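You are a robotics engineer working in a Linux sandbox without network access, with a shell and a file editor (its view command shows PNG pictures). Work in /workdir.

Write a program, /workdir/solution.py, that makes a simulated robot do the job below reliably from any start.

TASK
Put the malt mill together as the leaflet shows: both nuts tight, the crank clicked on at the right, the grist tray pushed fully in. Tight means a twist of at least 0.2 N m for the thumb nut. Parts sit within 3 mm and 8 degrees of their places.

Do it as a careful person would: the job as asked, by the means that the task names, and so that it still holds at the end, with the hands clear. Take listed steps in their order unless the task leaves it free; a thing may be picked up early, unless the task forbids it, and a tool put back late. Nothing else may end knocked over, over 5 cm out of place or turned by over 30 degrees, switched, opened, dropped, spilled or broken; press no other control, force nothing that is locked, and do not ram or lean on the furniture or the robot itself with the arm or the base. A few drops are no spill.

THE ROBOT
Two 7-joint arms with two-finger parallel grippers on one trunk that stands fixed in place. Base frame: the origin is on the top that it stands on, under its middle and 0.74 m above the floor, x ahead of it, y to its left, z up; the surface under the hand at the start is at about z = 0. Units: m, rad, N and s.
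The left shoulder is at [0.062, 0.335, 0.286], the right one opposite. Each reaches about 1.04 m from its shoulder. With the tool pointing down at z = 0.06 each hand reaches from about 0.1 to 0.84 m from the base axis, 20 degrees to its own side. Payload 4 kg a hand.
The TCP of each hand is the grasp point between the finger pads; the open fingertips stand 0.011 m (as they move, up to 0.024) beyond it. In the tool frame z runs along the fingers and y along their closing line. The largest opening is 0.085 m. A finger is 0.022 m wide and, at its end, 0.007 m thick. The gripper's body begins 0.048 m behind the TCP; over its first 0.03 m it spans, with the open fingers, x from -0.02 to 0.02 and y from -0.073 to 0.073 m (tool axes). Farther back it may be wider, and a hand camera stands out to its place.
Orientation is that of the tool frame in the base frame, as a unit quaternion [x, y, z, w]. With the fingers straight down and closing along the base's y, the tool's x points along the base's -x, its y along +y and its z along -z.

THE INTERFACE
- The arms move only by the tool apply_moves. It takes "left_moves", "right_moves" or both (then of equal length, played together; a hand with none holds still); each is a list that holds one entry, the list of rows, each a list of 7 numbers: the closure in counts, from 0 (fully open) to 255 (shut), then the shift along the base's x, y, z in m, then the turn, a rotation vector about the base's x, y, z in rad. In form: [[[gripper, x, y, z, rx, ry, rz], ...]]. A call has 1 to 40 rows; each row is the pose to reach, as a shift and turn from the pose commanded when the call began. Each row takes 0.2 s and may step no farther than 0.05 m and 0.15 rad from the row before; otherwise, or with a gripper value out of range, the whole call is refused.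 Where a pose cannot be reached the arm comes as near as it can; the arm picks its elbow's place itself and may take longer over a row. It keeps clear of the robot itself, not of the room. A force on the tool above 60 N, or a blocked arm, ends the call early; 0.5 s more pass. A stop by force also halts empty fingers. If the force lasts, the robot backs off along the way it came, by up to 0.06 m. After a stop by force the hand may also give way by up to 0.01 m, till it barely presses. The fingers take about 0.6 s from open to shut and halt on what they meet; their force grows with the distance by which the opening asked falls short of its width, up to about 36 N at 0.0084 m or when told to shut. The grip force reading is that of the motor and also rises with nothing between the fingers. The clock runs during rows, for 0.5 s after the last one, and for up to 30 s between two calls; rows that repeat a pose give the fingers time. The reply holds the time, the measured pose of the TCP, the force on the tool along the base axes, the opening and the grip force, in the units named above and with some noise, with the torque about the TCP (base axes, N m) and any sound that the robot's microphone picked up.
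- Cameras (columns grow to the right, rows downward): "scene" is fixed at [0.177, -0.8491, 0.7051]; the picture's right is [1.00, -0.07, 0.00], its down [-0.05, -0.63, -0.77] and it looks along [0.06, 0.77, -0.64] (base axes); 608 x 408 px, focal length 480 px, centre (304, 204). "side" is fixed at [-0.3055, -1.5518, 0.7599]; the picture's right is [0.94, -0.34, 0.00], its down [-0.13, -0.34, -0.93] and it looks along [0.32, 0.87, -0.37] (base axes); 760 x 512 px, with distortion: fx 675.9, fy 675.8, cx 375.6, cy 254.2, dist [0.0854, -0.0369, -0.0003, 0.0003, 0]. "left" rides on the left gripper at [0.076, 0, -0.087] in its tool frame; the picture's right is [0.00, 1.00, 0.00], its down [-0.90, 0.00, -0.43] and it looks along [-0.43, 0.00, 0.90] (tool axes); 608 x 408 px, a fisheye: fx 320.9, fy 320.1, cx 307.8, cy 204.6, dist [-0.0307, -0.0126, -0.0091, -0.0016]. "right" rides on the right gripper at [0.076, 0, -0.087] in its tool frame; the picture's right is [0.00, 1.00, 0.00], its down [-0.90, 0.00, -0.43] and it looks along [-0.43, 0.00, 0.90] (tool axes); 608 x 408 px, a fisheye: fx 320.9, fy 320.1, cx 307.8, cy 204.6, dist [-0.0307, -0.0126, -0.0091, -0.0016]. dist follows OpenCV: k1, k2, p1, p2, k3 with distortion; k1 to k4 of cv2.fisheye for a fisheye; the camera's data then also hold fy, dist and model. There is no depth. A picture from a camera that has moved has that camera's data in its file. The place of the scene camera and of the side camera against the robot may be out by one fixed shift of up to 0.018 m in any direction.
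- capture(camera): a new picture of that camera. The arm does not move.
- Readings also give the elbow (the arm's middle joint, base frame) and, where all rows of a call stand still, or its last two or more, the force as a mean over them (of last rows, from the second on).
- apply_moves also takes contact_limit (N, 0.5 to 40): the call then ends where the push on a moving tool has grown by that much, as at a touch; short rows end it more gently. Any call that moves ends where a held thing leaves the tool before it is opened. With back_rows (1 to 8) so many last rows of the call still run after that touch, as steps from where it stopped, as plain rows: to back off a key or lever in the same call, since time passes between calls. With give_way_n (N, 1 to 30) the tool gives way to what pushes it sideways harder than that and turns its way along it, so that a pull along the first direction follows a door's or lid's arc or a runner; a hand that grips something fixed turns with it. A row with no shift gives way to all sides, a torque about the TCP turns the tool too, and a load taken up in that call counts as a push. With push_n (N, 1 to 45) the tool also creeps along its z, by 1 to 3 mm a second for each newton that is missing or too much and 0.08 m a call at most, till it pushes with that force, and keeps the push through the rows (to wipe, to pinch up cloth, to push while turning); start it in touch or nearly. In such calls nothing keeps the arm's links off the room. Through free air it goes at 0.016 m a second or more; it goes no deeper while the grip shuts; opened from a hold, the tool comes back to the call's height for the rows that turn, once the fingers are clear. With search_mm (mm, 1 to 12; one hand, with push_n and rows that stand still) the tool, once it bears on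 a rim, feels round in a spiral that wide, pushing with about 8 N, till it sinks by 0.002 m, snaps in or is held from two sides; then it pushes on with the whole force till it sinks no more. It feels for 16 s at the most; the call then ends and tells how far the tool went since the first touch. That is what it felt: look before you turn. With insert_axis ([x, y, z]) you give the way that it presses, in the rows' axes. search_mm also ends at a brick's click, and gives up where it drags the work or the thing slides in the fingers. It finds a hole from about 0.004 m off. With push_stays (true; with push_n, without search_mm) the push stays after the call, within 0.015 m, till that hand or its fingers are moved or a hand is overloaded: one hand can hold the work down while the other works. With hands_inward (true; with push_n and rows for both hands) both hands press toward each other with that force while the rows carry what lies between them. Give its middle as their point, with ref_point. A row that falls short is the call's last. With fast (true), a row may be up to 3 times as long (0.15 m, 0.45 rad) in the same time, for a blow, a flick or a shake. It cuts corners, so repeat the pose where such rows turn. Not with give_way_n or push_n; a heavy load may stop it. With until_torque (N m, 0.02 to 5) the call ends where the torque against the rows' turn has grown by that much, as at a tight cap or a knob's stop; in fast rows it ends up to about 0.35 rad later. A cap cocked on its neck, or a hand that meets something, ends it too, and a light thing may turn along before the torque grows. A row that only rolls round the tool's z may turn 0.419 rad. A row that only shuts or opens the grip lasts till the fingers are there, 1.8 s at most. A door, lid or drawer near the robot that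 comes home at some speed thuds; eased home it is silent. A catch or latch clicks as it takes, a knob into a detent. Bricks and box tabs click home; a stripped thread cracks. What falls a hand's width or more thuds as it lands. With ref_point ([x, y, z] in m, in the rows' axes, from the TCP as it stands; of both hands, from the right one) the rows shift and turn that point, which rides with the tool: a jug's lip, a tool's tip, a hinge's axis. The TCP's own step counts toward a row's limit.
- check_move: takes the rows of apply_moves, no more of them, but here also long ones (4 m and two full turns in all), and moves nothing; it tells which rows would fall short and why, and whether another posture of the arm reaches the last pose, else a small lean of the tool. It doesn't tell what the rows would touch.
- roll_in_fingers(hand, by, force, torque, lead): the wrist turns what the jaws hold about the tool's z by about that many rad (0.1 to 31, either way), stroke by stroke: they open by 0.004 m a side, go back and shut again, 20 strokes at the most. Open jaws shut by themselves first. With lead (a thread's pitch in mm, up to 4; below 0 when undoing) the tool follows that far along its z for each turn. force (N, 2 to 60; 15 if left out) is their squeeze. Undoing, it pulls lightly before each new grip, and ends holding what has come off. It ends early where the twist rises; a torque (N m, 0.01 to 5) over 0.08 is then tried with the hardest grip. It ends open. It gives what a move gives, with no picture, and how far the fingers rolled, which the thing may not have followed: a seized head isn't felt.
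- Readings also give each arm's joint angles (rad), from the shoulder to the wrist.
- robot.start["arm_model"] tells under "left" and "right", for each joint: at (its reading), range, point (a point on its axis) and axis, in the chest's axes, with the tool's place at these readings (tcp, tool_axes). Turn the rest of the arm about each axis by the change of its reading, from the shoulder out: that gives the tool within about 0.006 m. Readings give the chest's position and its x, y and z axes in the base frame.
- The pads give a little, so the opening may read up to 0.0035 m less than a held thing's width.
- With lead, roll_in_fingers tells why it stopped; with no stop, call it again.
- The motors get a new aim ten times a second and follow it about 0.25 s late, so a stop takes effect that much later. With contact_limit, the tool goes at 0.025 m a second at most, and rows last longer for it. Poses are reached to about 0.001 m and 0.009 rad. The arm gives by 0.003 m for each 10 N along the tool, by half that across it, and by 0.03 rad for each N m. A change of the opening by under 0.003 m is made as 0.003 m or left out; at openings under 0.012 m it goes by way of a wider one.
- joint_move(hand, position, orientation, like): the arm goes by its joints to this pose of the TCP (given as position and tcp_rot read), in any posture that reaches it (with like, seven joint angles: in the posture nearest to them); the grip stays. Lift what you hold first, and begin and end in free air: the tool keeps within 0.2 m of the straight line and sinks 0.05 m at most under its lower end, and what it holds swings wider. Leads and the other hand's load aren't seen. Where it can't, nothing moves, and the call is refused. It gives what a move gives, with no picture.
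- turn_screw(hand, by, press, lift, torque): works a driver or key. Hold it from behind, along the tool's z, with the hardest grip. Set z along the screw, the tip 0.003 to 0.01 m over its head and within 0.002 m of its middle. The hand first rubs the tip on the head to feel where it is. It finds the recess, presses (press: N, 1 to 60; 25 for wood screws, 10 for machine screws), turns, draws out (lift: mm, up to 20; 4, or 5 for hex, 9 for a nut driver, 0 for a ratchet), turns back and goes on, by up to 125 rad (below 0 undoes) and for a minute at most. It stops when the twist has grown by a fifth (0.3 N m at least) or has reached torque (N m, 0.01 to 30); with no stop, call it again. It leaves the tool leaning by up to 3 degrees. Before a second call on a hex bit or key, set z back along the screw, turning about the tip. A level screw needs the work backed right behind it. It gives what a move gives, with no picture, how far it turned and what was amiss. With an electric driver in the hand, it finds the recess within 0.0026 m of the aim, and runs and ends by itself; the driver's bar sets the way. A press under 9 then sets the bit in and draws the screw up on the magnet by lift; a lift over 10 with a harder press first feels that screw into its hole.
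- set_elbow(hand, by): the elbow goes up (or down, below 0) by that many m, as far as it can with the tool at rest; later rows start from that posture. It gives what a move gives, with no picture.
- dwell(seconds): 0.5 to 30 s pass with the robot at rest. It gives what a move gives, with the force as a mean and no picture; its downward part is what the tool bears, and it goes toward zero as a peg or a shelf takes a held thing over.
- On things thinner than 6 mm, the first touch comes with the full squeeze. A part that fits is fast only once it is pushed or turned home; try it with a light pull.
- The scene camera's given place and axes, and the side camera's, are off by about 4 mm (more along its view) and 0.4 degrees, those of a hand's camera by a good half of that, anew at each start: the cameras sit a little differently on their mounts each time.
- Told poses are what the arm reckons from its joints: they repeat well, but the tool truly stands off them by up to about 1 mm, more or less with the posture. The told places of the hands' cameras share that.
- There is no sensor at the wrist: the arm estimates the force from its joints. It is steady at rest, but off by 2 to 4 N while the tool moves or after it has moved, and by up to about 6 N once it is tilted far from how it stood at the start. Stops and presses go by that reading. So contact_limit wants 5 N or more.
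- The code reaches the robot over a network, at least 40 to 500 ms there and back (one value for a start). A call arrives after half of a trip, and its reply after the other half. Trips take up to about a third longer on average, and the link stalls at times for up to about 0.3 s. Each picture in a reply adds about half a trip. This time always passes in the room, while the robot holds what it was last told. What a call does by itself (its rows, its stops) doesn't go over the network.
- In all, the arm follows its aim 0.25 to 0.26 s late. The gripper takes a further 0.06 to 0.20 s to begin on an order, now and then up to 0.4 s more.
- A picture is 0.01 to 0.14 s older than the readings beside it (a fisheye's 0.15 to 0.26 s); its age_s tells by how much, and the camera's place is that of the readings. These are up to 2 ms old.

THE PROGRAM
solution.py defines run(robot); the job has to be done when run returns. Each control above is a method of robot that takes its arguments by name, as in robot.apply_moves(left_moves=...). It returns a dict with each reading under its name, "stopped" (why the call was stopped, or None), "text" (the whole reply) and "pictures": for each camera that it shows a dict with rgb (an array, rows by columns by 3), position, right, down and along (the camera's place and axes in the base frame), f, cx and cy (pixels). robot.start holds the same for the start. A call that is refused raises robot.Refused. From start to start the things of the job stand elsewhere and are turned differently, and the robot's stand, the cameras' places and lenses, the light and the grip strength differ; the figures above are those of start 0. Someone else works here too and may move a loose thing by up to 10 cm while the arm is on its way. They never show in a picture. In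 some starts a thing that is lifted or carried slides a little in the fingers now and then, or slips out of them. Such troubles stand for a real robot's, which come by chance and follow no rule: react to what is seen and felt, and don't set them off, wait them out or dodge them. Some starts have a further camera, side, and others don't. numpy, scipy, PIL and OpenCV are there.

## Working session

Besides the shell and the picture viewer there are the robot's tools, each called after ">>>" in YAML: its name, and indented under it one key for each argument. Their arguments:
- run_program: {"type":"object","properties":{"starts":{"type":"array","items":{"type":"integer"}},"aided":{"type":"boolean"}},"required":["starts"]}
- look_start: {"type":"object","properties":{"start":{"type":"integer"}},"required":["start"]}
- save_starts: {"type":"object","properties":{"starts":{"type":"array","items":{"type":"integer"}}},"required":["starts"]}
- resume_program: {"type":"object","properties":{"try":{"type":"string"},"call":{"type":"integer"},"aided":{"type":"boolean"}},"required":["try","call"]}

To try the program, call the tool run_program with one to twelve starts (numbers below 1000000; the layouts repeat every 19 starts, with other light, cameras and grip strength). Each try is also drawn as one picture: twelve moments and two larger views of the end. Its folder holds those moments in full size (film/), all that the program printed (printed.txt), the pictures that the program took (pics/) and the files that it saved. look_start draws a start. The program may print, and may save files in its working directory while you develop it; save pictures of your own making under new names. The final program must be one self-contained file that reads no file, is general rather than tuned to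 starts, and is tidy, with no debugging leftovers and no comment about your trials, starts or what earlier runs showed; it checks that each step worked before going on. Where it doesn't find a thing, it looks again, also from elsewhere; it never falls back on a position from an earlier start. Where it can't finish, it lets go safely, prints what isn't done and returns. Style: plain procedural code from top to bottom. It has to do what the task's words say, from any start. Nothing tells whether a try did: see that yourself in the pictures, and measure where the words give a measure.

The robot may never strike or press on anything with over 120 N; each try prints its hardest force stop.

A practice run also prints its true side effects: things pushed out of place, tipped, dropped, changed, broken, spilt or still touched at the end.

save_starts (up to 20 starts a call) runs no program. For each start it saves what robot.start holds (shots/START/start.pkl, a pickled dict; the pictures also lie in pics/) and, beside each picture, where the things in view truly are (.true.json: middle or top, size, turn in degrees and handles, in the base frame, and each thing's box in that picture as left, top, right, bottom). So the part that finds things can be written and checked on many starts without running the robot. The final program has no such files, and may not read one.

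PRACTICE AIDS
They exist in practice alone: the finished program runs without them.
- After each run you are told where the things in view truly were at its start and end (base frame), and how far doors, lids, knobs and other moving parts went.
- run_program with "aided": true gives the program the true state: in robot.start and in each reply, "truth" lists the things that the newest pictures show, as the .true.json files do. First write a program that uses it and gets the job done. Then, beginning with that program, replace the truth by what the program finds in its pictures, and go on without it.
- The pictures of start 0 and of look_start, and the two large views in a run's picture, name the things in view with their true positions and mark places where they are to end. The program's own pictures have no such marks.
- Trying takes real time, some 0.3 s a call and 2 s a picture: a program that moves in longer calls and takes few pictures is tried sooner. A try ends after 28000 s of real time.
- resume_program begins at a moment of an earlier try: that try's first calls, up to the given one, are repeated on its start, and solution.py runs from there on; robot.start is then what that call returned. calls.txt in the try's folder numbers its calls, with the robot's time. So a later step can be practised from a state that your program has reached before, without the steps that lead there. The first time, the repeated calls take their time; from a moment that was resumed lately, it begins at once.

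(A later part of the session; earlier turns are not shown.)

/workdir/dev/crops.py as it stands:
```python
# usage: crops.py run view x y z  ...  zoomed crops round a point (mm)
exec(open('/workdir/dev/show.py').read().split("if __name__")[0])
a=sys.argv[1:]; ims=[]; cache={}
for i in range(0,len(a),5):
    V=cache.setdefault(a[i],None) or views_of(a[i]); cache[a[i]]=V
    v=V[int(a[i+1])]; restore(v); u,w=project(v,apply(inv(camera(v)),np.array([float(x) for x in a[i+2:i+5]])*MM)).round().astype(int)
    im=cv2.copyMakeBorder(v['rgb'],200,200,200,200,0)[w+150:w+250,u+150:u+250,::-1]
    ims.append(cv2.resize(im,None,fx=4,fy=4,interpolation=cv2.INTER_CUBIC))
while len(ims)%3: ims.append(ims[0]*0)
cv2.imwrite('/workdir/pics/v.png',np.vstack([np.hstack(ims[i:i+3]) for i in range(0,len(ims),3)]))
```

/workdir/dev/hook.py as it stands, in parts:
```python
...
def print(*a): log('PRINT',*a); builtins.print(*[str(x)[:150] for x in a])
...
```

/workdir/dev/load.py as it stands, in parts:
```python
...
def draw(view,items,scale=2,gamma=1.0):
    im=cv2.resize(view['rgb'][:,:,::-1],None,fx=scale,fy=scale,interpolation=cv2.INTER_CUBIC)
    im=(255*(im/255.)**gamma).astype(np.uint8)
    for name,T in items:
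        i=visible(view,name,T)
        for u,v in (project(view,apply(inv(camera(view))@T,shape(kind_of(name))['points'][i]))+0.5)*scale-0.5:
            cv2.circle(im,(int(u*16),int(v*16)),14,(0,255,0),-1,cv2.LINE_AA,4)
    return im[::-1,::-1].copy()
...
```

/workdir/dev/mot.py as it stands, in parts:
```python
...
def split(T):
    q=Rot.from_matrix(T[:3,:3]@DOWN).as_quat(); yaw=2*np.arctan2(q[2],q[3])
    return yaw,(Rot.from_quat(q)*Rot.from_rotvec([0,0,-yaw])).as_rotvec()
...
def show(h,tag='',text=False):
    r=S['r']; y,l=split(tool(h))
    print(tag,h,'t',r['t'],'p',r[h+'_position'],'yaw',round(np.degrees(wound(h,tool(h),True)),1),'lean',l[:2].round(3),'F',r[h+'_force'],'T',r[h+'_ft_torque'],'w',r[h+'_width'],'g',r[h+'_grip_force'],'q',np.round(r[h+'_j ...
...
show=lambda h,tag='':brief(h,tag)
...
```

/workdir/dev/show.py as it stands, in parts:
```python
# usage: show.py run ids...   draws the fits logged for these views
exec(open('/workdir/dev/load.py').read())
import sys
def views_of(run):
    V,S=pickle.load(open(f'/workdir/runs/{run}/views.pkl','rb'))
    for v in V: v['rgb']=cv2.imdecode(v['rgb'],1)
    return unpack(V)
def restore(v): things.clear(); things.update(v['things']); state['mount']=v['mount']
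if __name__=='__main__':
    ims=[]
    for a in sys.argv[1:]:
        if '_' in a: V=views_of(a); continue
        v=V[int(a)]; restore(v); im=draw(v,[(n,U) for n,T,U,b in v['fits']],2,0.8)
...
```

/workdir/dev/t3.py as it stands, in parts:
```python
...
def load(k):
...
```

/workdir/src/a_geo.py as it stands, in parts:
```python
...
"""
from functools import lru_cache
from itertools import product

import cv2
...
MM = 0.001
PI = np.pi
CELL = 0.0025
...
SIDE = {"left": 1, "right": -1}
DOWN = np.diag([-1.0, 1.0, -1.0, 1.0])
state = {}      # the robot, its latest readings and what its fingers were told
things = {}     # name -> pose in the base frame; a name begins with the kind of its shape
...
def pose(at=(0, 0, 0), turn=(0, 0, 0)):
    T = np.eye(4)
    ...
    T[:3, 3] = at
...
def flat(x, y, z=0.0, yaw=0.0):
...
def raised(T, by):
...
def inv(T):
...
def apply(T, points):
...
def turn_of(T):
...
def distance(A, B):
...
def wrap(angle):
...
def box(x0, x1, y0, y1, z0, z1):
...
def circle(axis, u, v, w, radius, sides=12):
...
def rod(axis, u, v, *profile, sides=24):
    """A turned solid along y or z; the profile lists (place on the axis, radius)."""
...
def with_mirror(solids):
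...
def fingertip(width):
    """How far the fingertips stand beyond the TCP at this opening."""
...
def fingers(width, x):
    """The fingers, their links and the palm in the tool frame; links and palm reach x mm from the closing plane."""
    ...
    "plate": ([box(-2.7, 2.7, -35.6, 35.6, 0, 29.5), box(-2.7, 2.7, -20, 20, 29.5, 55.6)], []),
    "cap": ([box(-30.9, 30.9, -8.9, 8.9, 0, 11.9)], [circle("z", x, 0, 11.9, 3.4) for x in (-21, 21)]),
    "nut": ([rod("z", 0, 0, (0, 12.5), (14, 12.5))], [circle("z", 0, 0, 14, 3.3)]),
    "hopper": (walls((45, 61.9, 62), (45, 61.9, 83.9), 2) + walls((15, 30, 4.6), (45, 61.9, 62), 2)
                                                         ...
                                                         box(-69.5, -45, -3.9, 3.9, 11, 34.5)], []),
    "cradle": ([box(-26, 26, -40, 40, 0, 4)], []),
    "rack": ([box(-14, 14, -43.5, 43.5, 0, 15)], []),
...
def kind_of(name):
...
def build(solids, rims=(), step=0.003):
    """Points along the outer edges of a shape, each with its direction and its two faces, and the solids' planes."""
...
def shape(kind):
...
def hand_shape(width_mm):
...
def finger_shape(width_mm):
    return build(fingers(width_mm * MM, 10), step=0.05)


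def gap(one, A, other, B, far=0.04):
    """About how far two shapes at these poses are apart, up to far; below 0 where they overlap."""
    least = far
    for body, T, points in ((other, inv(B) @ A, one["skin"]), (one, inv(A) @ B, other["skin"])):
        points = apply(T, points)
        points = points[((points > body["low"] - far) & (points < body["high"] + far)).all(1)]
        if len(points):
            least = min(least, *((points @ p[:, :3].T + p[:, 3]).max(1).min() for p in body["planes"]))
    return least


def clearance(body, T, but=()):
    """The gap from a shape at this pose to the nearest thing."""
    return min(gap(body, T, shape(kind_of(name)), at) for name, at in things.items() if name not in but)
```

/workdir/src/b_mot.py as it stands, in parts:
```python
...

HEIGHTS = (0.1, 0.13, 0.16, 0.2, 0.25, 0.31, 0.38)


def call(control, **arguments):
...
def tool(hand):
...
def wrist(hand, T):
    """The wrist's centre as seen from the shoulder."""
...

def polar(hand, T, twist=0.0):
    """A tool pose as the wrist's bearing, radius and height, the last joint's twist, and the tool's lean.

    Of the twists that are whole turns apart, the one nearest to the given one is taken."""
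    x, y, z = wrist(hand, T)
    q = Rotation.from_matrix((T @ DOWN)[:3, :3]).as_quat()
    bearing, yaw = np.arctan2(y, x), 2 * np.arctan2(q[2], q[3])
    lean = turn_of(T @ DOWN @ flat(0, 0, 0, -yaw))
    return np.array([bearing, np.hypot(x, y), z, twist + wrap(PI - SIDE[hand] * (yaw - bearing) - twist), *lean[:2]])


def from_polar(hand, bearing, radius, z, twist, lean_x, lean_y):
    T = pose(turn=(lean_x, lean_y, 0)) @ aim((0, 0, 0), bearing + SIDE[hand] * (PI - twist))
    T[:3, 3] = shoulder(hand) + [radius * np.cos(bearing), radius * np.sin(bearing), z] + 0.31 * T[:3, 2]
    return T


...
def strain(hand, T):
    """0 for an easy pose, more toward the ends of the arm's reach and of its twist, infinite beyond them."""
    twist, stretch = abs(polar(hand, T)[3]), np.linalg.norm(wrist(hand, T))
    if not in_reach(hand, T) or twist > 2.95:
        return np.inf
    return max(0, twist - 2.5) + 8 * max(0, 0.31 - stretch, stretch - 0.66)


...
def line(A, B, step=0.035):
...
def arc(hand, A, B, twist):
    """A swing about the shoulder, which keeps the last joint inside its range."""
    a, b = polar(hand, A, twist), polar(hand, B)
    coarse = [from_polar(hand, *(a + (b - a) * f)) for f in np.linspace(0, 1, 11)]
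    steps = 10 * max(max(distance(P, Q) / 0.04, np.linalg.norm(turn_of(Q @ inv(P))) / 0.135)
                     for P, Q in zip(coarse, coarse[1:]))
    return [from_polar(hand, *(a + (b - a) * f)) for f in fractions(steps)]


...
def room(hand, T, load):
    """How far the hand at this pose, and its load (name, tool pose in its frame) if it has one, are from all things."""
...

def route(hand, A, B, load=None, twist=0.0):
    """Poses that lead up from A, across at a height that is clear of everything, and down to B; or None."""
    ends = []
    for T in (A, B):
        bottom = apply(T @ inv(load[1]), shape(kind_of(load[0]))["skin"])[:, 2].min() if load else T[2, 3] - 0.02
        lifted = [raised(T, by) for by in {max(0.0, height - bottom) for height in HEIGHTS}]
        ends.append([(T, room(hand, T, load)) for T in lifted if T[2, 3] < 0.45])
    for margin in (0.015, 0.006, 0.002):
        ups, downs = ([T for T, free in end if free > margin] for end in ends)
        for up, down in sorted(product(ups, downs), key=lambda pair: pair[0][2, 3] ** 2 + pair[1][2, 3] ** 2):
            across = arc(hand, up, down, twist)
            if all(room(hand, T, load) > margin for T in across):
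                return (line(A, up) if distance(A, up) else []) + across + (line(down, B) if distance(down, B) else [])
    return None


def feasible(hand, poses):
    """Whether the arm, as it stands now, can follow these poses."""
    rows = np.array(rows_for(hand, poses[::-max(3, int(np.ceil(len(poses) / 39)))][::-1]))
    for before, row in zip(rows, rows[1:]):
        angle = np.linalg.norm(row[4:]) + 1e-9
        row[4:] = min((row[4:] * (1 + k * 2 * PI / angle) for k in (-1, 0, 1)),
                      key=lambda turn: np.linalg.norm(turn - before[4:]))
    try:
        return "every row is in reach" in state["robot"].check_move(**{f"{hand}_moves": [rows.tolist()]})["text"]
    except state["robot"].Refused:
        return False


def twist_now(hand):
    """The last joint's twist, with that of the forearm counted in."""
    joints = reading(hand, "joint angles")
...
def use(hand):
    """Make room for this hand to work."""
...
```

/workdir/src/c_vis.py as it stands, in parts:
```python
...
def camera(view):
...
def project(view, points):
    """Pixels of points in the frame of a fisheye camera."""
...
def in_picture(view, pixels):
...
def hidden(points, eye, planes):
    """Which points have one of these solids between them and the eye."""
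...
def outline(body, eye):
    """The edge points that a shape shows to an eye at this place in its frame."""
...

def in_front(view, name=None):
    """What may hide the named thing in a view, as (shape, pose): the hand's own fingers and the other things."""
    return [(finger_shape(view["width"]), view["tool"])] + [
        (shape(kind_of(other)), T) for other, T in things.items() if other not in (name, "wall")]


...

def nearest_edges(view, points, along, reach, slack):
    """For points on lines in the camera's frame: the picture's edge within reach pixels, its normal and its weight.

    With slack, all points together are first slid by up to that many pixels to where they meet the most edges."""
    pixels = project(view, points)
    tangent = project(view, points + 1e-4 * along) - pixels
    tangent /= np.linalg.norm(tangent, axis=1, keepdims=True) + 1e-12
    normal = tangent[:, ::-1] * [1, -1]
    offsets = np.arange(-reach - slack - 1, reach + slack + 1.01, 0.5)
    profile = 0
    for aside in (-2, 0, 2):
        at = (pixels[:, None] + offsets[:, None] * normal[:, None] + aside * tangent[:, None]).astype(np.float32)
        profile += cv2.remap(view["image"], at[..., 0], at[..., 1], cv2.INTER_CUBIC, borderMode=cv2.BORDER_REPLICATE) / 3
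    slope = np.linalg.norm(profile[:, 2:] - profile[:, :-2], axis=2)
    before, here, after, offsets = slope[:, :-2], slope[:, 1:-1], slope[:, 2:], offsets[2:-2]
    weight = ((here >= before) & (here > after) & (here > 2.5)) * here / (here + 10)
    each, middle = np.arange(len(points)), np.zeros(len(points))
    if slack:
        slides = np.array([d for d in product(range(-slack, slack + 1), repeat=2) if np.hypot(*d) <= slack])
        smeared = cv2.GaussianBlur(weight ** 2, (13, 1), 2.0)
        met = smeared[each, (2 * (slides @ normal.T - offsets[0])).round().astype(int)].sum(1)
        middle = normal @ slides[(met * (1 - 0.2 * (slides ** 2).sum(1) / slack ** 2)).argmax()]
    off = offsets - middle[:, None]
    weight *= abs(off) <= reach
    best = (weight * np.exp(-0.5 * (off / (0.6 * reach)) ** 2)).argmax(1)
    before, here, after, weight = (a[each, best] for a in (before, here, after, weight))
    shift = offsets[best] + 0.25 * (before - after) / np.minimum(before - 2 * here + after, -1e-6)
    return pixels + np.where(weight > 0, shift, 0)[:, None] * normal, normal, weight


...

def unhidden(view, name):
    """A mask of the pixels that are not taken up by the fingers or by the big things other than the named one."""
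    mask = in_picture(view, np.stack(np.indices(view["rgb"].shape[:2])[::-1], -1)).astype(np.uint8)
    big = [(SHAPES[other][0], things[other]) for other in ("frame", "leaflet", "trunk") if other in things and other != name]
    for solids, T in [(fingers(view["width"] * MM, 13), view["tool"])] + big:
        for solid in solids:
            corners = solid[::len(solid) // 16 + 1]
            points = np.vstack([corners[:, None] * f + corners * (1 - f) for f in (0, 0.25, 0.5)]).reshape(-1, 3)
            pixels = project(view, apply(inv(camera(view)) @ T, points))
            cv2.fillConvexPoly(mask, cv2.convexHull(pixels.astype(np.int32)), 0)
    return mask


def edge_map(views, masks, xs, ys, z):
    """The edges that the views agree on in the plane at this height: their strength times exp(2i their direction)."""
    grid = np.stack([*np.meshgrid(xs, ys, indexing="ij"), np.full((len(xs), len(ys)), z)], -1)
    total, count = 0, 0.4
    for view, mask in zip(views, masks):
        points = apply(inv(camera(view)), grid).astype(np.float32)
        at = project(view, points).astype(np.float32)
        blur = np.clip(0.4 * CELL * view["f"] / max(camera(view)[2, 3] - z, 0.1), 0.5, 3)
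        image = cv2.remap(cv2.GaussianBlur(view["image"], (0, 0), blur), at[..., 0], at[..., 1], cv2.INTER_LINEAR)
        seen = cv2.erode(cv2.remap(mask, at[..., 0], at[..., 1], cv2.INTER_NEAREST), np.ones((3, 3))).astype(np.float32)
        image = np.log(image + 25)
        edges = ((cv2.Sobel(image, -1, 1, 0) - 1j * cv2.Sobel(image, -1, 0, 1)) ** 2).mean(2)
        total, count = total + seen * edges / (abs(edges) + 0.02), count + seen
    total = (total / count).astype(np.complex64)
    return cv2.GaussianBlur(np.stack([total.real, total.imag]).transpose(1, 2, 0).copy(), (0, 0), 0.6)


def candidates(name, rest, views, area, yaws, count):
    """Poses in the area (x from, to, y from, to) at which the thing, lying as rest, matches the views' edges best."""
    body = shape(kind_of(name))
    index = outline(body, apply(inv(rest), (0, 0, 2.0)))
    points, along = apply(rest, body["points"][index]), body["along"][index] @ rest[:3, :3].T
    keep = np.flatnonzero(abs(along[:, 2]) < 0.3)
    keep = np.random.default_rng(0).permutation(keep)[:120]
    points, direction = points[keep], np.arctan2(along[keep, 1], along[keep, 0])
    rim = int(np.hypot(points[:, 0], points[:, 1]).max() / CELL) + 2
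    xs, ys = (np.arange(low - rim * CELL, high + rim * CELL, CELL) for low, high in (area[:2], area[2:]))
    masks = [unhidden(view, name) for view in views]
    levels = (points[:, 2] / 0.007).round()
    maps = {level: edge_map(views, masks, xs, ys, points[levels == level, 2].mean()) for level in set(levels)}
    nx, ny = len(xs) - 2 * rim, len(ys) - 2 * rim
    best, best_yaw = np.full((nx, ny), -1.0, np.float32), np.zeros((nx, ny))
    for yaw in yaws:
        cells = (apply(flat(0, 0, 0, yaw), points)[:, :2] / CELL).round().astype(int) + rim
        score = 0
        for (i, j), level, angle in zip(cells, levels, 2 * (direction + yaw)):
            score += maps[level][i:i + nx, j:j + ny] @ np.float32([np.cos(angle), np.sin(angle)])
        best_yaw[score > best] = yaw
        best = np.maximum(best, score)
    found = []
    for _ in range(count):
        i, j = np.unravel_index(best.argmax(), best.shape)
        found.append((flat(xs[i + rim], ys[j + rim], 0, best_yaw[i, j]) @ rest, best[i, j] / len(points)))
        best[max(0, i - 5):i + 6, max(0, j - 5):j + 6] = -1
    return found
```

```bash
cd /workdir; python3 dev/crops.py 021_start39 21 204 -11 6 021_start54 26 471 68 6 021_start58 20 302 -12 9 021_start52 32 238 226 13 021_start58 28 358 141 10 021_start55 23 288 29 6
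```

```text
(no output)
```

View /workdir/pics/v.png

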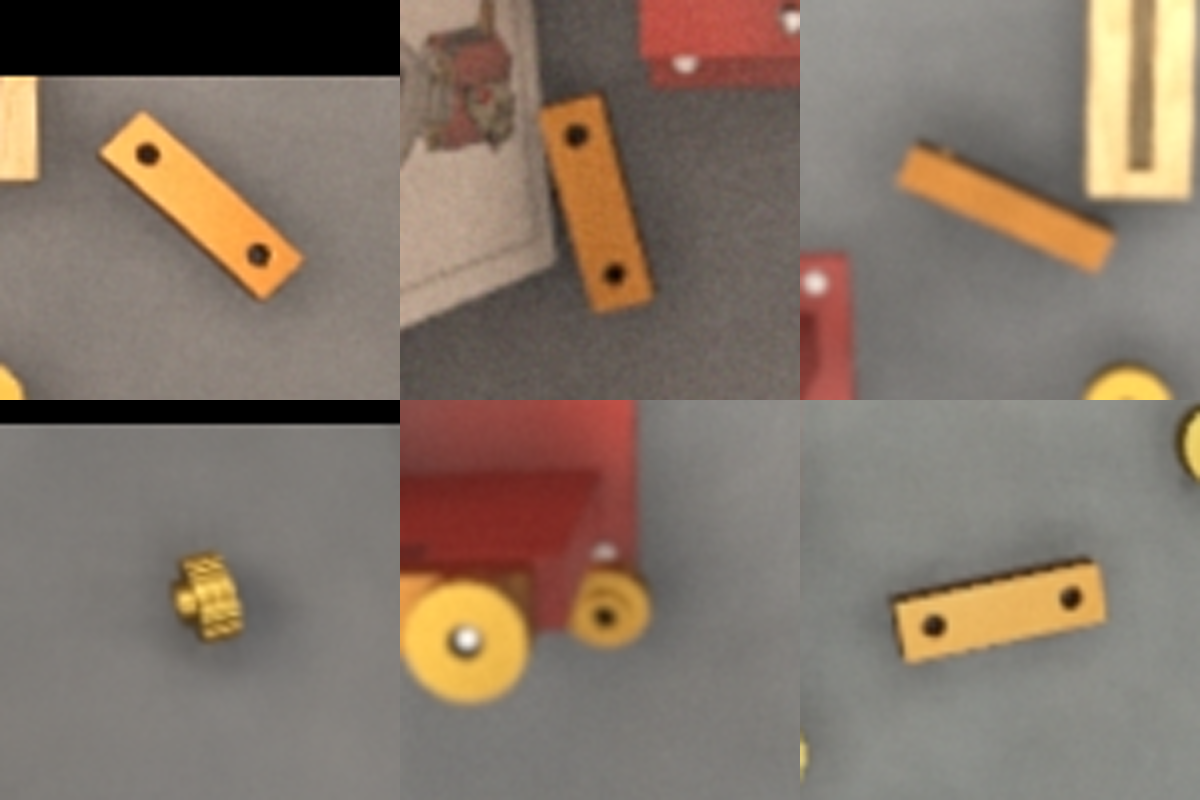

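```bash
cd /workdir; cat > dev/t11.py <<'E'
exec(open('/workdir/dev/show.py').read().split("if __name__")[0])
V=views_of('021_start52'); W=views_of('021_start58')
restore(V[32]); 
for k in list(things):
    if k not in('frame','leaflet','trunk'): things.pop(k)
res=[]
for r in (5,6,7,8):
  for h in (3,4,5,6):
    SHAPES['nut']=([rod("z",0,0,(h,12.5),(14,12.5)),rod("z",0,0,(0,r),(h,r))],[circle("z",0,0,14,3.3),circle("z",0,0,0,3.3)]); shape.cache_clear()
    state['mount']=V[32]['mount']
    best=max((fit('nut 2',V[32:35],flat(0.238,0.226,0.0125,y)@pose(turn=(0,PI/2,0))@flat(0,0,-0.007),[.003,.003,.0005,.03,.03,.2],3) for y in np.arange(0,6.28,0.3)),key=lambda f:f[1])
    state['mount']=W[28]['mount']
    b2=max((fit('nut 2',W[28:31],flat(0.358,0.141,0.010,y)@pose(turn=(0,PI-0.24,0))@flat(0,0,-0.007),[.003,.003,.001,.1,.1,0],3) for y in np.arange(0,6.28,0.8)),key=lambda f:f[1])
    print(r,h,round(best[1],3),round(b2[1],3),best[0][:3,2].round(2)); res.append((best[1]+b2[1],r,h,best[0],b2[0]))
_,r,h,T,U=max(res,key=lambda f:f[0])
SHAPES['nut']=([rod("z",0,0,(h,12.5),(14,12.5)),rod("z",0,0,(0,r),(h,r))],[circle("z",0,0,14,3.3),circle("z",0,0,0,3.3)]); shape.cache_clear()
ims=[]
for v,P in [(v,T) for v in V[32:35]]+[(v,U) for v in W[28:31]]:
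    state['mount']=v['mount']; u,w=project(v,(inv(camera(v))@P)[:3,3]).round().astype(int)
    im=draw(v,[('nut 2',P)],8)[::-1,::-1]; ims.append(im[8*w-160:8*w+160,8*u-160:8*u+160])
cv2.imwrite('pics/v.png',np.vstack([np.hstack(ims[:3]),np.hstack(ims[3:])]))
E
python3 dev/t11.py
```

```text
5 3 0.499 0.357 [-0.95 -0.31  0.02]
5 4 0.523 0.379 [-0.96 -0.29 -0.  ]
5 5 0.476 0.387 [-0.96 -0.29 -0.01]
5 6 0.444 0.393 [-0.98 -0.21  0.  ]
6 3 0.485 0.354 [-0.95 -0.32  0.02]
6 4 0.523 0.355 [-0.96 -0.3  -0.  ]
6 5 0.494 0.356 [-0.96 -0.3  -0.  ]
6 6 0.449 0.372 [-0.98 -0.21  0.01]
7 3 0.48 0.38 [-0.95 -0.3   0.  ]
7 4 0.512 0.395 [-0.95 -0.31 -0.  ]
7 5 0.493 0.395 [-0.95 -0.31 -0.  ]
7 6 0.434 0.401 [-0.92 -0.39  0.02]
8 3 0.475 0.387 [-0.95 -0.32  0.01]
8 4 0.502 0.413 [-0.95 -0.31  0.  ]
8 5 0.476 0.43 [-0.96 -0.29  0.01]
8 6 0.43 0.437 [0.87 0.49 0.  ]
```

View /workdir/pics/v.png

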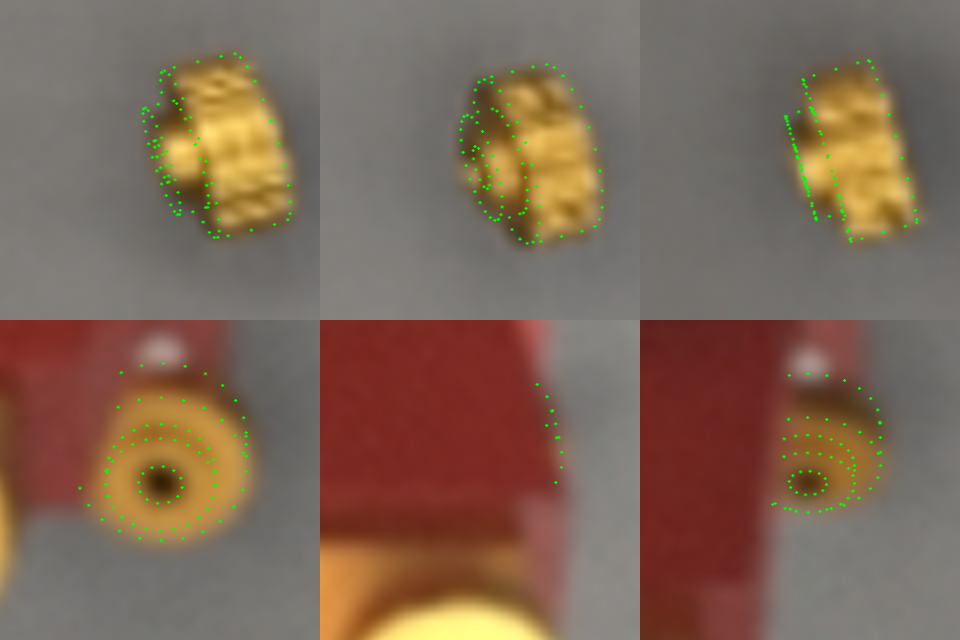

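```bash
cd /workdir; grep -H "LOCAL roller" runs/021_start5[356]/log.txt | cut -c1-110; cat > dev/t12.py <<'E'
exec(open('/workdir/dev/show.py').read().split("if __name__")[0])
ims=[]
SHAPES['cradle']=([box(-26,26,-40,40,0,4)]+with_mirror([box(-14,14,32,40,4,25)]),[])
for run in ('021_start55','021_start56'):
    V=views_of(run)
    for v in V[13:16]:
        restore(v); P=things['cradle']; u,w=project(v,(inv(camera(v))@P)[:3,3]).round().astype(int)
        im=cv2.copyMakeBorder(draw(v,[('cradle',P)],3)[::-1,::-1],600,600,600,600,0); ims.append(im[3*w+420:3*w+780,3*u+420:3*u+780])
cv2.imwrite('pics/v.png',np.vstack([np.hstack(ims[:3]),np.hstack(ims[3:])]))
E
python3 dev/t12.py
```

```text
runs/021_start53/log.txt:LOCAL roller [13, 14, 15] 0.411 0.037 [([0.429, -0.048, 0.017], 179.0, 90)]
runs/021_start55/log.txt:LOCAL roller [13, 14, 15] 0.446 -0.174 [([0.134, -0.495, 0.017], 38.0, 90)]
runs/021_start56/log.txt:LOCAL roller [13, 14, 15] 0.346 -0.081 [([0.405, -0.269, 0.017], 66.0, 90)]
```

View /workdir/pics/v.png

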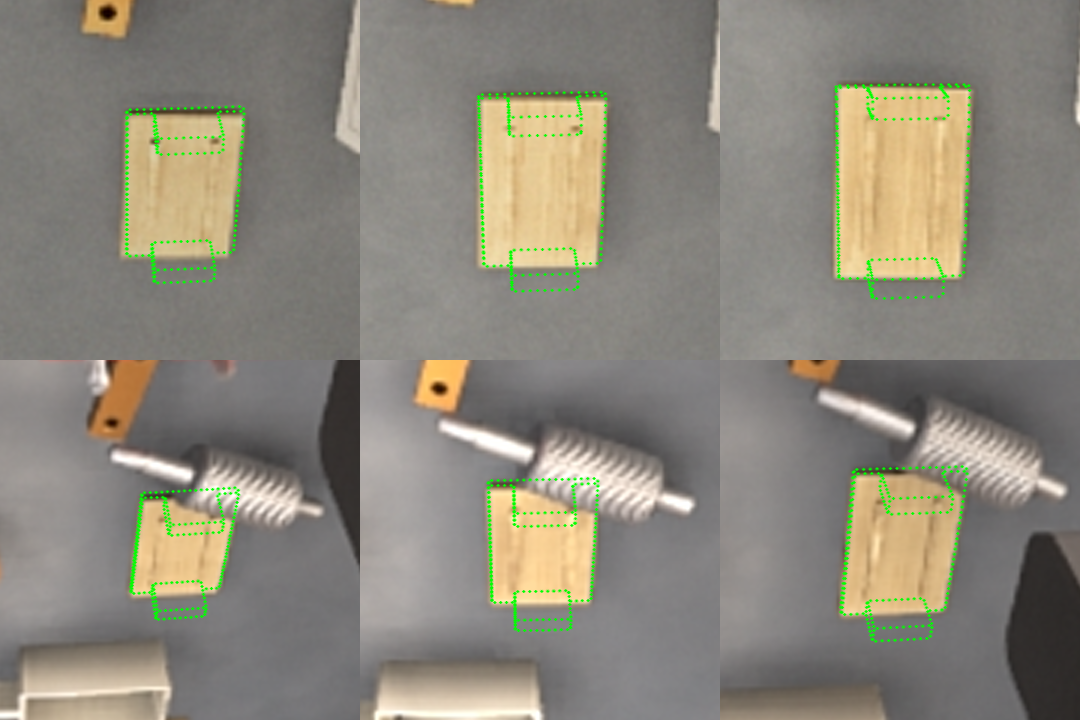

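```bash
cd /workdir; cp -r src src_v1; python3 - <<'E'
p='src/a_geo.py'; s=open(p).read()
s=s.replace('''    "nut": ([rod("z", 0, 0, (0, 12.5), (14, 12.5))], [circle("z", 0, 0, 14, 3.3)]),''',
'''    "nut": ([rod("z", 0, 0, (4, 12.5), (14, 12.5)), rod("z", 0, 0, (0, 7.7), (4, 7.7))],
            [circle("z", 0, 0, z, 3.3) for z in (0, 14)]),''')
s=s.replace('''[circle("z", x, 0, 11.9, 3.4) for x in (-21, 21)]),''','''[circle("z", x, 0, z, 3.4) for x in (-21, 21) for z in (0, 11.9)]),''')
s=s.replace('''    "cradle": ([box(-26, 26, -40, 40, 0, 4)], []),''','''    "cradle": ([box(-26, 26, -40, 40, 0, 4), box(-15, -12, -27, 27, 4, 10), box(12, 15, -27, 27, 4, 10)], []),''')
s=s.replace("from functools import lru_cache\n","from functools import lru_cache\nfrom heapq import heappop, heappush\n")
s=s.replace('''def gap(one, A,''','''def bounds(name, T):
    """The lowest and the highest x, y and z of a thing at this pose."""
    points = apply(T, shape(kind_of(name))["skin"])
    return np.array([points.min(0), points.max(0)])


def gap(one, A,''')
s=s.replace("return build(fingers(width_mm * MM, 10), step=0.05)","return build(fingers(width_mm * MM, 12), step=0.05)")
open(p,'w').write(s)

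p='src/b_mot.py'; s=open(p).read()
s=s.replace("HEIGHTS = (0.1, 0.13, 0.16, 0.2, 0.25, 0.31, 0.38)\n\n","")
old=s[s.index('def polar('):s.index('def from_polar(')]
new='''def heading(T):
    """The tool's turn about the vertical, apart from its lean."""
    return np.arctan2(-T[1, 0] - T[0, 1], T[1, 1] - T[0, 0])


def twist_of(hand, T, near=0.0):
    """The last joint's twist for a tool pose: of those that are whole turns apart, the one nearest to near."""
    x, y, _ = wrist(hand, T)
    return near + wrap(PI - SIDE[hand] * (heading(T) - np.arctan2(y, x)) - near)


def polar(hand, T, near=0.0):
    """A tool pose as the wrist's bearing, radius and height, the last joint's twist, and the tool's lean."""
    x, y, z = wrist(hand, T)
    lean = turn_of(T @ DOWN @ flat(0, 0, 0, -heading(T)))
    return np.array([np.arctan2(y, x), np.hypot(x, y), z, twist_of(hand, T, near), *lean[:2]])


'''
s=s.replace(old,new)
s=s.replace("twist, stretch = abs(polar(hand, T)[3]),","twist, stretch = abs(twist_of(hand, T)),")
s=s.replace("max(max(distance(P, Q) / 0.04,","max(max(distance(P, Q) / 0.033,")
old=s[s.index('def route('):s.index('def feasible(')]
new='''def route(hand, A, B, load=None, twist=0.0):
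    """Poses that swing from A to B and rise over whatever stands in the way, a load staying low; or None."""
    def bottom(T):
        return bounds(load[0], T @ inv(load[1]))[0, 2] if load else T[2, 3] - 0.02

    @lru_cache(None)
    def stop(i, level):
        T = raised(across[i], level * 0.02 - bottom(across[i]))
        free = room(hand, T, load) if level >= lowest and T[2, 3] < 0.47 else -1
        if free < (0.004 if 0 < i < last else -0.002):
            return T, np.inf
        return T, 1 + 0.15 * level * bool(load) + 600 * max(0, 0.022 - free)

    across = [A] + arc(hand, A, raised(B, bottom(A) - bottom(B)), twist)
    last, lowest = len(across) - 1, 2 if load else 5
    begin, end = (max(lowest, round(bottom(T) / 0.02)) for T in (A, B))
    ways, reached = [(0, 0, begin, [])], set()
    while ways:
        cost, i, level, before = heappop(ways)
        if (i, level) == (last, end):
            return line(A, stop(0, begin)[0]) + [stop(*at)[0] for at in before] + line(stop(last, end)[0], B)
        if (i, level) not in reached:
            reached.add((i, level))
            for ahead, up in ((1, 0), (1, 1), (1, -1), (0, 1), (0, -1)):
                at = i + ahead, level + up
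                if at[0] <= last and stop(*at)[1] < np.inf:
                    heappush(ways, (cost + stop(*at)[1] - ahead + 0.1 * abs(up), *at, before + [at]))
    return None


'''
s=s.replace(old,new)
open(p,'w').write(s)

p='src/c_vis.py'; s=open(p).read()
old=s[s.index('def in_front('):s.index('def nearest_edges(')]
new='''def in_sight(view, name, points):
    """Which of these points the view shows, with neither the fingers nor a thing other than the named one before them."""
    eye = camera(view)
    seen = in_picture(view, project(view, apply(inv(eye), points)))
    rays = points - eye[:3, 3]
    rays /= np.linalg.norm(rays, axis=1, keepdims=True)
    others = [(shape(kind_of(other)), T) for other, T in things.items() if other not in (name, "wall")]
    for body, T in others + [(finger_shape(view["width"]), view["tool"])]:
        middle = apply(T, (body["low"] + body["high"]) / 2) - eye[:3, 3]
        near = seen & (middle @ middle - (rays @ middle) ** 2 < ((body["high"] - body["low"]) ** 2).sum() / 4)
        if near.any():
            seen[near] = ~hidden(apply(inv(T), points[near]), (inv(T) @ eye)[:3, 3], body["planes"])
    return seen


def visible(view, name, T):
    """The edge points of a thing at this pose that the view should show."""
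    body = shape(kind_of(name))
    index = outline(body, (inv(T) @ camera(view))[:3, 3])
    return index[in_sight(view, name, apply(T, body["points"][index]))]


'''
s=s.replace(old,new)
old=s[s.index('def unhidden('):s.index('def candidates(')]
new='''def edge_map(name, views, xs, ys, z):
    """The edges that the views agree on in the plane at this height: their strength times exp(2i their direction)."""
    grid = np.stack([*np.meshgrid(xs, ys, indexing="ij"), np.full((len(xs), len(ys)), z)], -1)
    total, count = 0, 0.4
    for view in views:
        at = project(view, apply(inv(camera(view)), grid)).astype(np.float32)
        blur = np.clip(0.4 * CELL * view["f"] / max(camera(view)[2, 3] - z, 0.1), 0.5, 3)
        image = cv2.remap(cv2.GaussianBlur(view["image"], (0, 0), blur), at[..., 0], at[..., 1], cv2.INTER_LINEAR)
        seen = in_sight(view, name, grid[::2, ::2].reshape(-1, 3)).reshape(grid[::2, ::2].shape[:2])
        seen = cv2.erode(np.kron(seen, np.ones((2, 2), np.float32)), np.ones((3, 3)))[:len(xs), :len(ys)]
        image = np.log(image + 25)
        edges = ((cv2.Sobel(image, -1, 1, 0) - 1j * cv2.Sobel(image, -1, 0, 1)) ** 2).mean(2)
        total, count = total + seen * edges / (abs(edges) + 0.02), count + seen
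    total = (total / count).astype(np.complex64)
    return cv2.GaussianBlur(np.stack([total.real, total.imag]).transpose(1, 2, 0).copy(), (0, 0), 0.6)


'''
s=s.replace(old,new)
s=s.replace("    masks = [unhidden(view, name) for view in views]\n","")
s=s.replace("edge_map(views, masks, xs, ys,","edge_map(name, views, xs, ys,")
open(p,'w').write(s)
E
cat > src/d_plan.py <<'E'


# ---------------------------------------------------------------- choosing a hand and a grasp

X, Y, Z = np.eye(3)

# kind -> where the fingers may close on it: point, direction, width, room to spare as they come, how far their tips
# reach beyond the point (all in mm), and how much less that hold is liked
PINCHES = {
    "roller": [((0, 0, 0), X, 34, 20, 9, 0)],
    "plate": [((0, 0, 50), Y, 40, 18, 8, 0), ((0, 0, 45), Y, 40, 18, 8, 0.1), ((0, 0, 18), Y, 71.2, 13, 8, 0.3)]
             + [((0, y, z), X, 5.4, 20, 6, 0.8) for y, z in ((0, 48), (28, 20), (-28, 20))],
    "cap": [((0, 0, 9), X, 62, 14, 6.8, 0)] + [((x, 0, 9), Y, 18, 18, 6.8, 1 + abs(x) / 50) for x in (0, 20, -20)]
           + [((x, 0, 6), Z, 12, 18, 5, 1.5) for x in (0, 20, -20)],
    "nut": [((0, 0, 9), (np.cos(a), np.sin(a), 0), 25, 18, 6.5, 0) for a in np.arange(6) * PI / 6],
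    "hopper": [((x, 0, 76), X, 2, 20, 10, 0) for x in (44, -44)]
              + [((x, y, 77), Y, 2, 20, 9, 0.3 + abs(x) / 100) for x in (0, 22, -22) for y in (61, -61)]
              + [((0, y, 2.3), X, 36, 18, 5, 1.5) for y in (40, -40)],
    "guard": [((0, 0, 20), (np.cos(a), np.sin(a), 0), 16, 22, 9, 0) for a in np.arange(6) * PI / 6]
             + [((x, y, 1.5), Z, 3, 16, 5, 1.5) for x, y in ((37, 0), (-37, 0), (0, 55), (0, -55))],
    "crank": [((60, -42, 0), (np.cos(a), 0, np.sin(a)), 21.4, 18, 5.5, abs(a)) for a in (0, 0.2, -0.2)]
             + [((36, -17, 0), Y, 7, 18, 5, 1.5), ((0, -11, 0), Y, 21.8, 18, 5, 2)],
    "tray": [((-58, 0, 25), Y, 8, 20, 11, 0), ((0, 0, 30), Y, 58.4, 18, 12, 0.3), ((44, 0, 32), X, 2.5, 20, 10, 0.5),
             ((-36, 0, 20), Z, 40, 18, 8, 1.5)],
}

# kind -> the turns after which it lies still on the table, besides upright
FALLEN = {"plate": [Y * PI / 2, X * PI / 2], "cap": [X * PI / 2], "nut": [Y * PI / 2, X * PI],
          "hopper": [Y * 1.16, X * 1.36], "guard": [Y * 2.51], "crank": [X * PI], "tray": [X * PI / 2, -X * PI / 2]}


def rests(name):
    """The poses in which a part lies on the table, the upright one first."""
    turned = [pose(turn=turn) for turn in [0 * Z] + FALLEN.get(kind_of(name), [])]
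    return [raised(T, -bounds(name, T)[0, 2]) for T in turned]


@lru_cache(None)
def grasps(kind):
    """The ways to hold a part, in its own frame: each pinch from all round, to its full depth and to less."""
    ways = []
    for (at, across, width, spare, beyond, cost), sign in product(PINCHES[kind], (1, -1)):
        y = sign * np.array(across, float)
        x = np.cross(Z, y) if abs(y[2]) < 0.9 else X
        T = pose(np.array(at) * MM)
        T[:3, :3] = np.stack([x, y, np.cross(x, y)], 1) / [np.linalg.norm(x), 1, np.linalg.norm(x)]
        ways += [{"tool": T @ pose(turn=Y * angle) @ flat(0, 0, (beyond - less) * MM - fingertip(width * MM)),
                  "width": width * MM, "open": round(width + spare), "cost": cost + less / 10}
                 for angle, less in product(np.arange(32) * PI / 16, (0, 4))]
    return ways


def off_table(way, T):
    """The grasp of a part at this pose, raised till the fingertips clear the table; None if that would spoil it."""
    tips = apply(T @ way["tool"], hand_shape(round(way["width"] / MM))["skin"])
    by = max(0.0, 1.5 * MM - tips[:, 2].min())
    return {**way, "tool": inv(T) @ raised(T @ way["tool"], by), "cost": way["cost"] + 20 * by} if by < 0.012 else None


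def backed(T, by):
    return T @ flat(0, 0, -by)


def hand_fits(poses, width_mm, but=()):
    """Whether the hand, opened that wide, is clear of the table and of the things at all these poses."""
    body = hand_shape(width_mm)
    return all(apply(T, body["skin"])[:, 2].min() > 0.8 * MM and clearance(body, T, but) > 0.8 * MM for T in poses)


def plans(name, goals):
    """Hands, grasps and goals (of these pairs of pose and cost) for which the hand has room, the easiest first."""
    def upright(way, T):
        return -(T[2, :3] @ way["tool"][:3, 2]) > 0.5

    T, options = things[name], []
    for way in filter(None, (off_table(way, T) for way in grasps(kind_of(name)) if upright(way, T))):
        take, puts = T @ way["tool"], [(goal, extra) for goal, extra in goals if upright(way, goal)]
        costs = {hand: strain(hand, take) + strain(hand, backed(take, 0.09)) + 0.05 * (hand != state["busy"]) for hand in SIDE}
        if puts and min(costs.values()) < np.inf and hand_fits([backed(take, by) for by in (0, 0.02, 0.05, 0.09)], way["open"]):
            for (goal, extra), hand in product(puts, SIDE):
                put = goal @ way["tool"]
                lean = np.arccos(np.clip(-max(take[2, 2], put[2, 2]), 0, 1))
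                options.append((way["cost"] + extra + lean + costs[hand] + strain(hand, put), hand, way, goal))
    for cost, hand, way, goal in sorted(options, key=lambda option: option[0])[:3000]:
        put = goal @ way["tool"]
        if cost < np.inf and hand_fits([backed(put, by) for by in (0, 0.02, 0.06)], round(way["width"] / MM) + 4, [name]):
            yield hand, way, goal


def choose(name, goals, off):
    """The easiest hand, grasp and goal for taking a part to a goal by way of this shift off it, or None."""
    refused = []
    for hand, way, goal in plans(name, goals):
        take, put = things[name] @ way["tool"], goal @ way["tool"]
        ends = np.array([take, put])[:, :3, :3]
        if len(refused) > 60:
            break
        if any(hand == other and abs(ends - those)[both].max() < 0.15 for other, those, both in refused):
            continue
        use(hand)
        hover, above = backed(take, 0.09), flat(*off) @ put
        there = arc(hand, tool(hand), hover, twist_now(hand)) + line(hover, take)
        if not (feasible(hand, there) and route(hand, tool(hand), hover, twist=twist_now(hand))):
            refused.append((hand, ends, [0]))
        elif not (feasible(hand, there + arc(hand, take, above, twist_of(hand, take)) + line(above, put))
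                  and route(hand, raised(take, 0.03), above, (name, way["tool"]), twist_of(hand, take))):
            refused.append((hand, ends, [0, 1]))
        else:
            return hand, way, goal
    return None


def free_spots(name):
    """Poses on the free table to which a part may be shifted for a better grasp, each with its cost."""
    places = [flat(x, y) for x, y in product((0.2, 0.26, 0.32, 0.38, 0.44), np.arange(-0.3, 0.31, 0.05))]
    free = [min(0.08, clearance(shape("nut"), T, [name], 0.2) - np.abs(bounds(name, np.eye(4))).max()) for T in places]
    costs = [abs(T[1, 3]) + abs(T[0, 3] - 0.28) - 6 * room + (distance(T, things[name]) < 0.05) for T, room in zip(places, free)]
    return [(places[i] @ flat(0, 0, 0, yaw) @ rest, costs[i] + abs(yaw) / 10 + 2 * np.linalg.norm(turn_of(rest)))
            for i in np.argsort(costs)[:4] if free[i] > 0 for yaw in np.arange(-4, 4) * PI / 4 for rest in rests(name)]
E
python3 - <<'E'
p='/workdir/src/a_geo.py'; s=open(p).read()
s=s.replace('''def clearance(body, T, but=()):
    """The gap from a shape at this pose to the nearest thing."""
    return min(gap(body, T, shape(kind_of(name)), at) for''','''def clearance(body, T, but=(), far=0.03):
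    """The gap from a shape at this pose to the nearest thing, up to far."""
    return min(gap(body, T, shape(kind_of(name)), at, far) for''')
s=s.replace("def gap(one, A, other, B, far=0.04):","def gap(one, A, other, B, far):")
open(p,'w').write(s)
E
```

```text
(no output)
```

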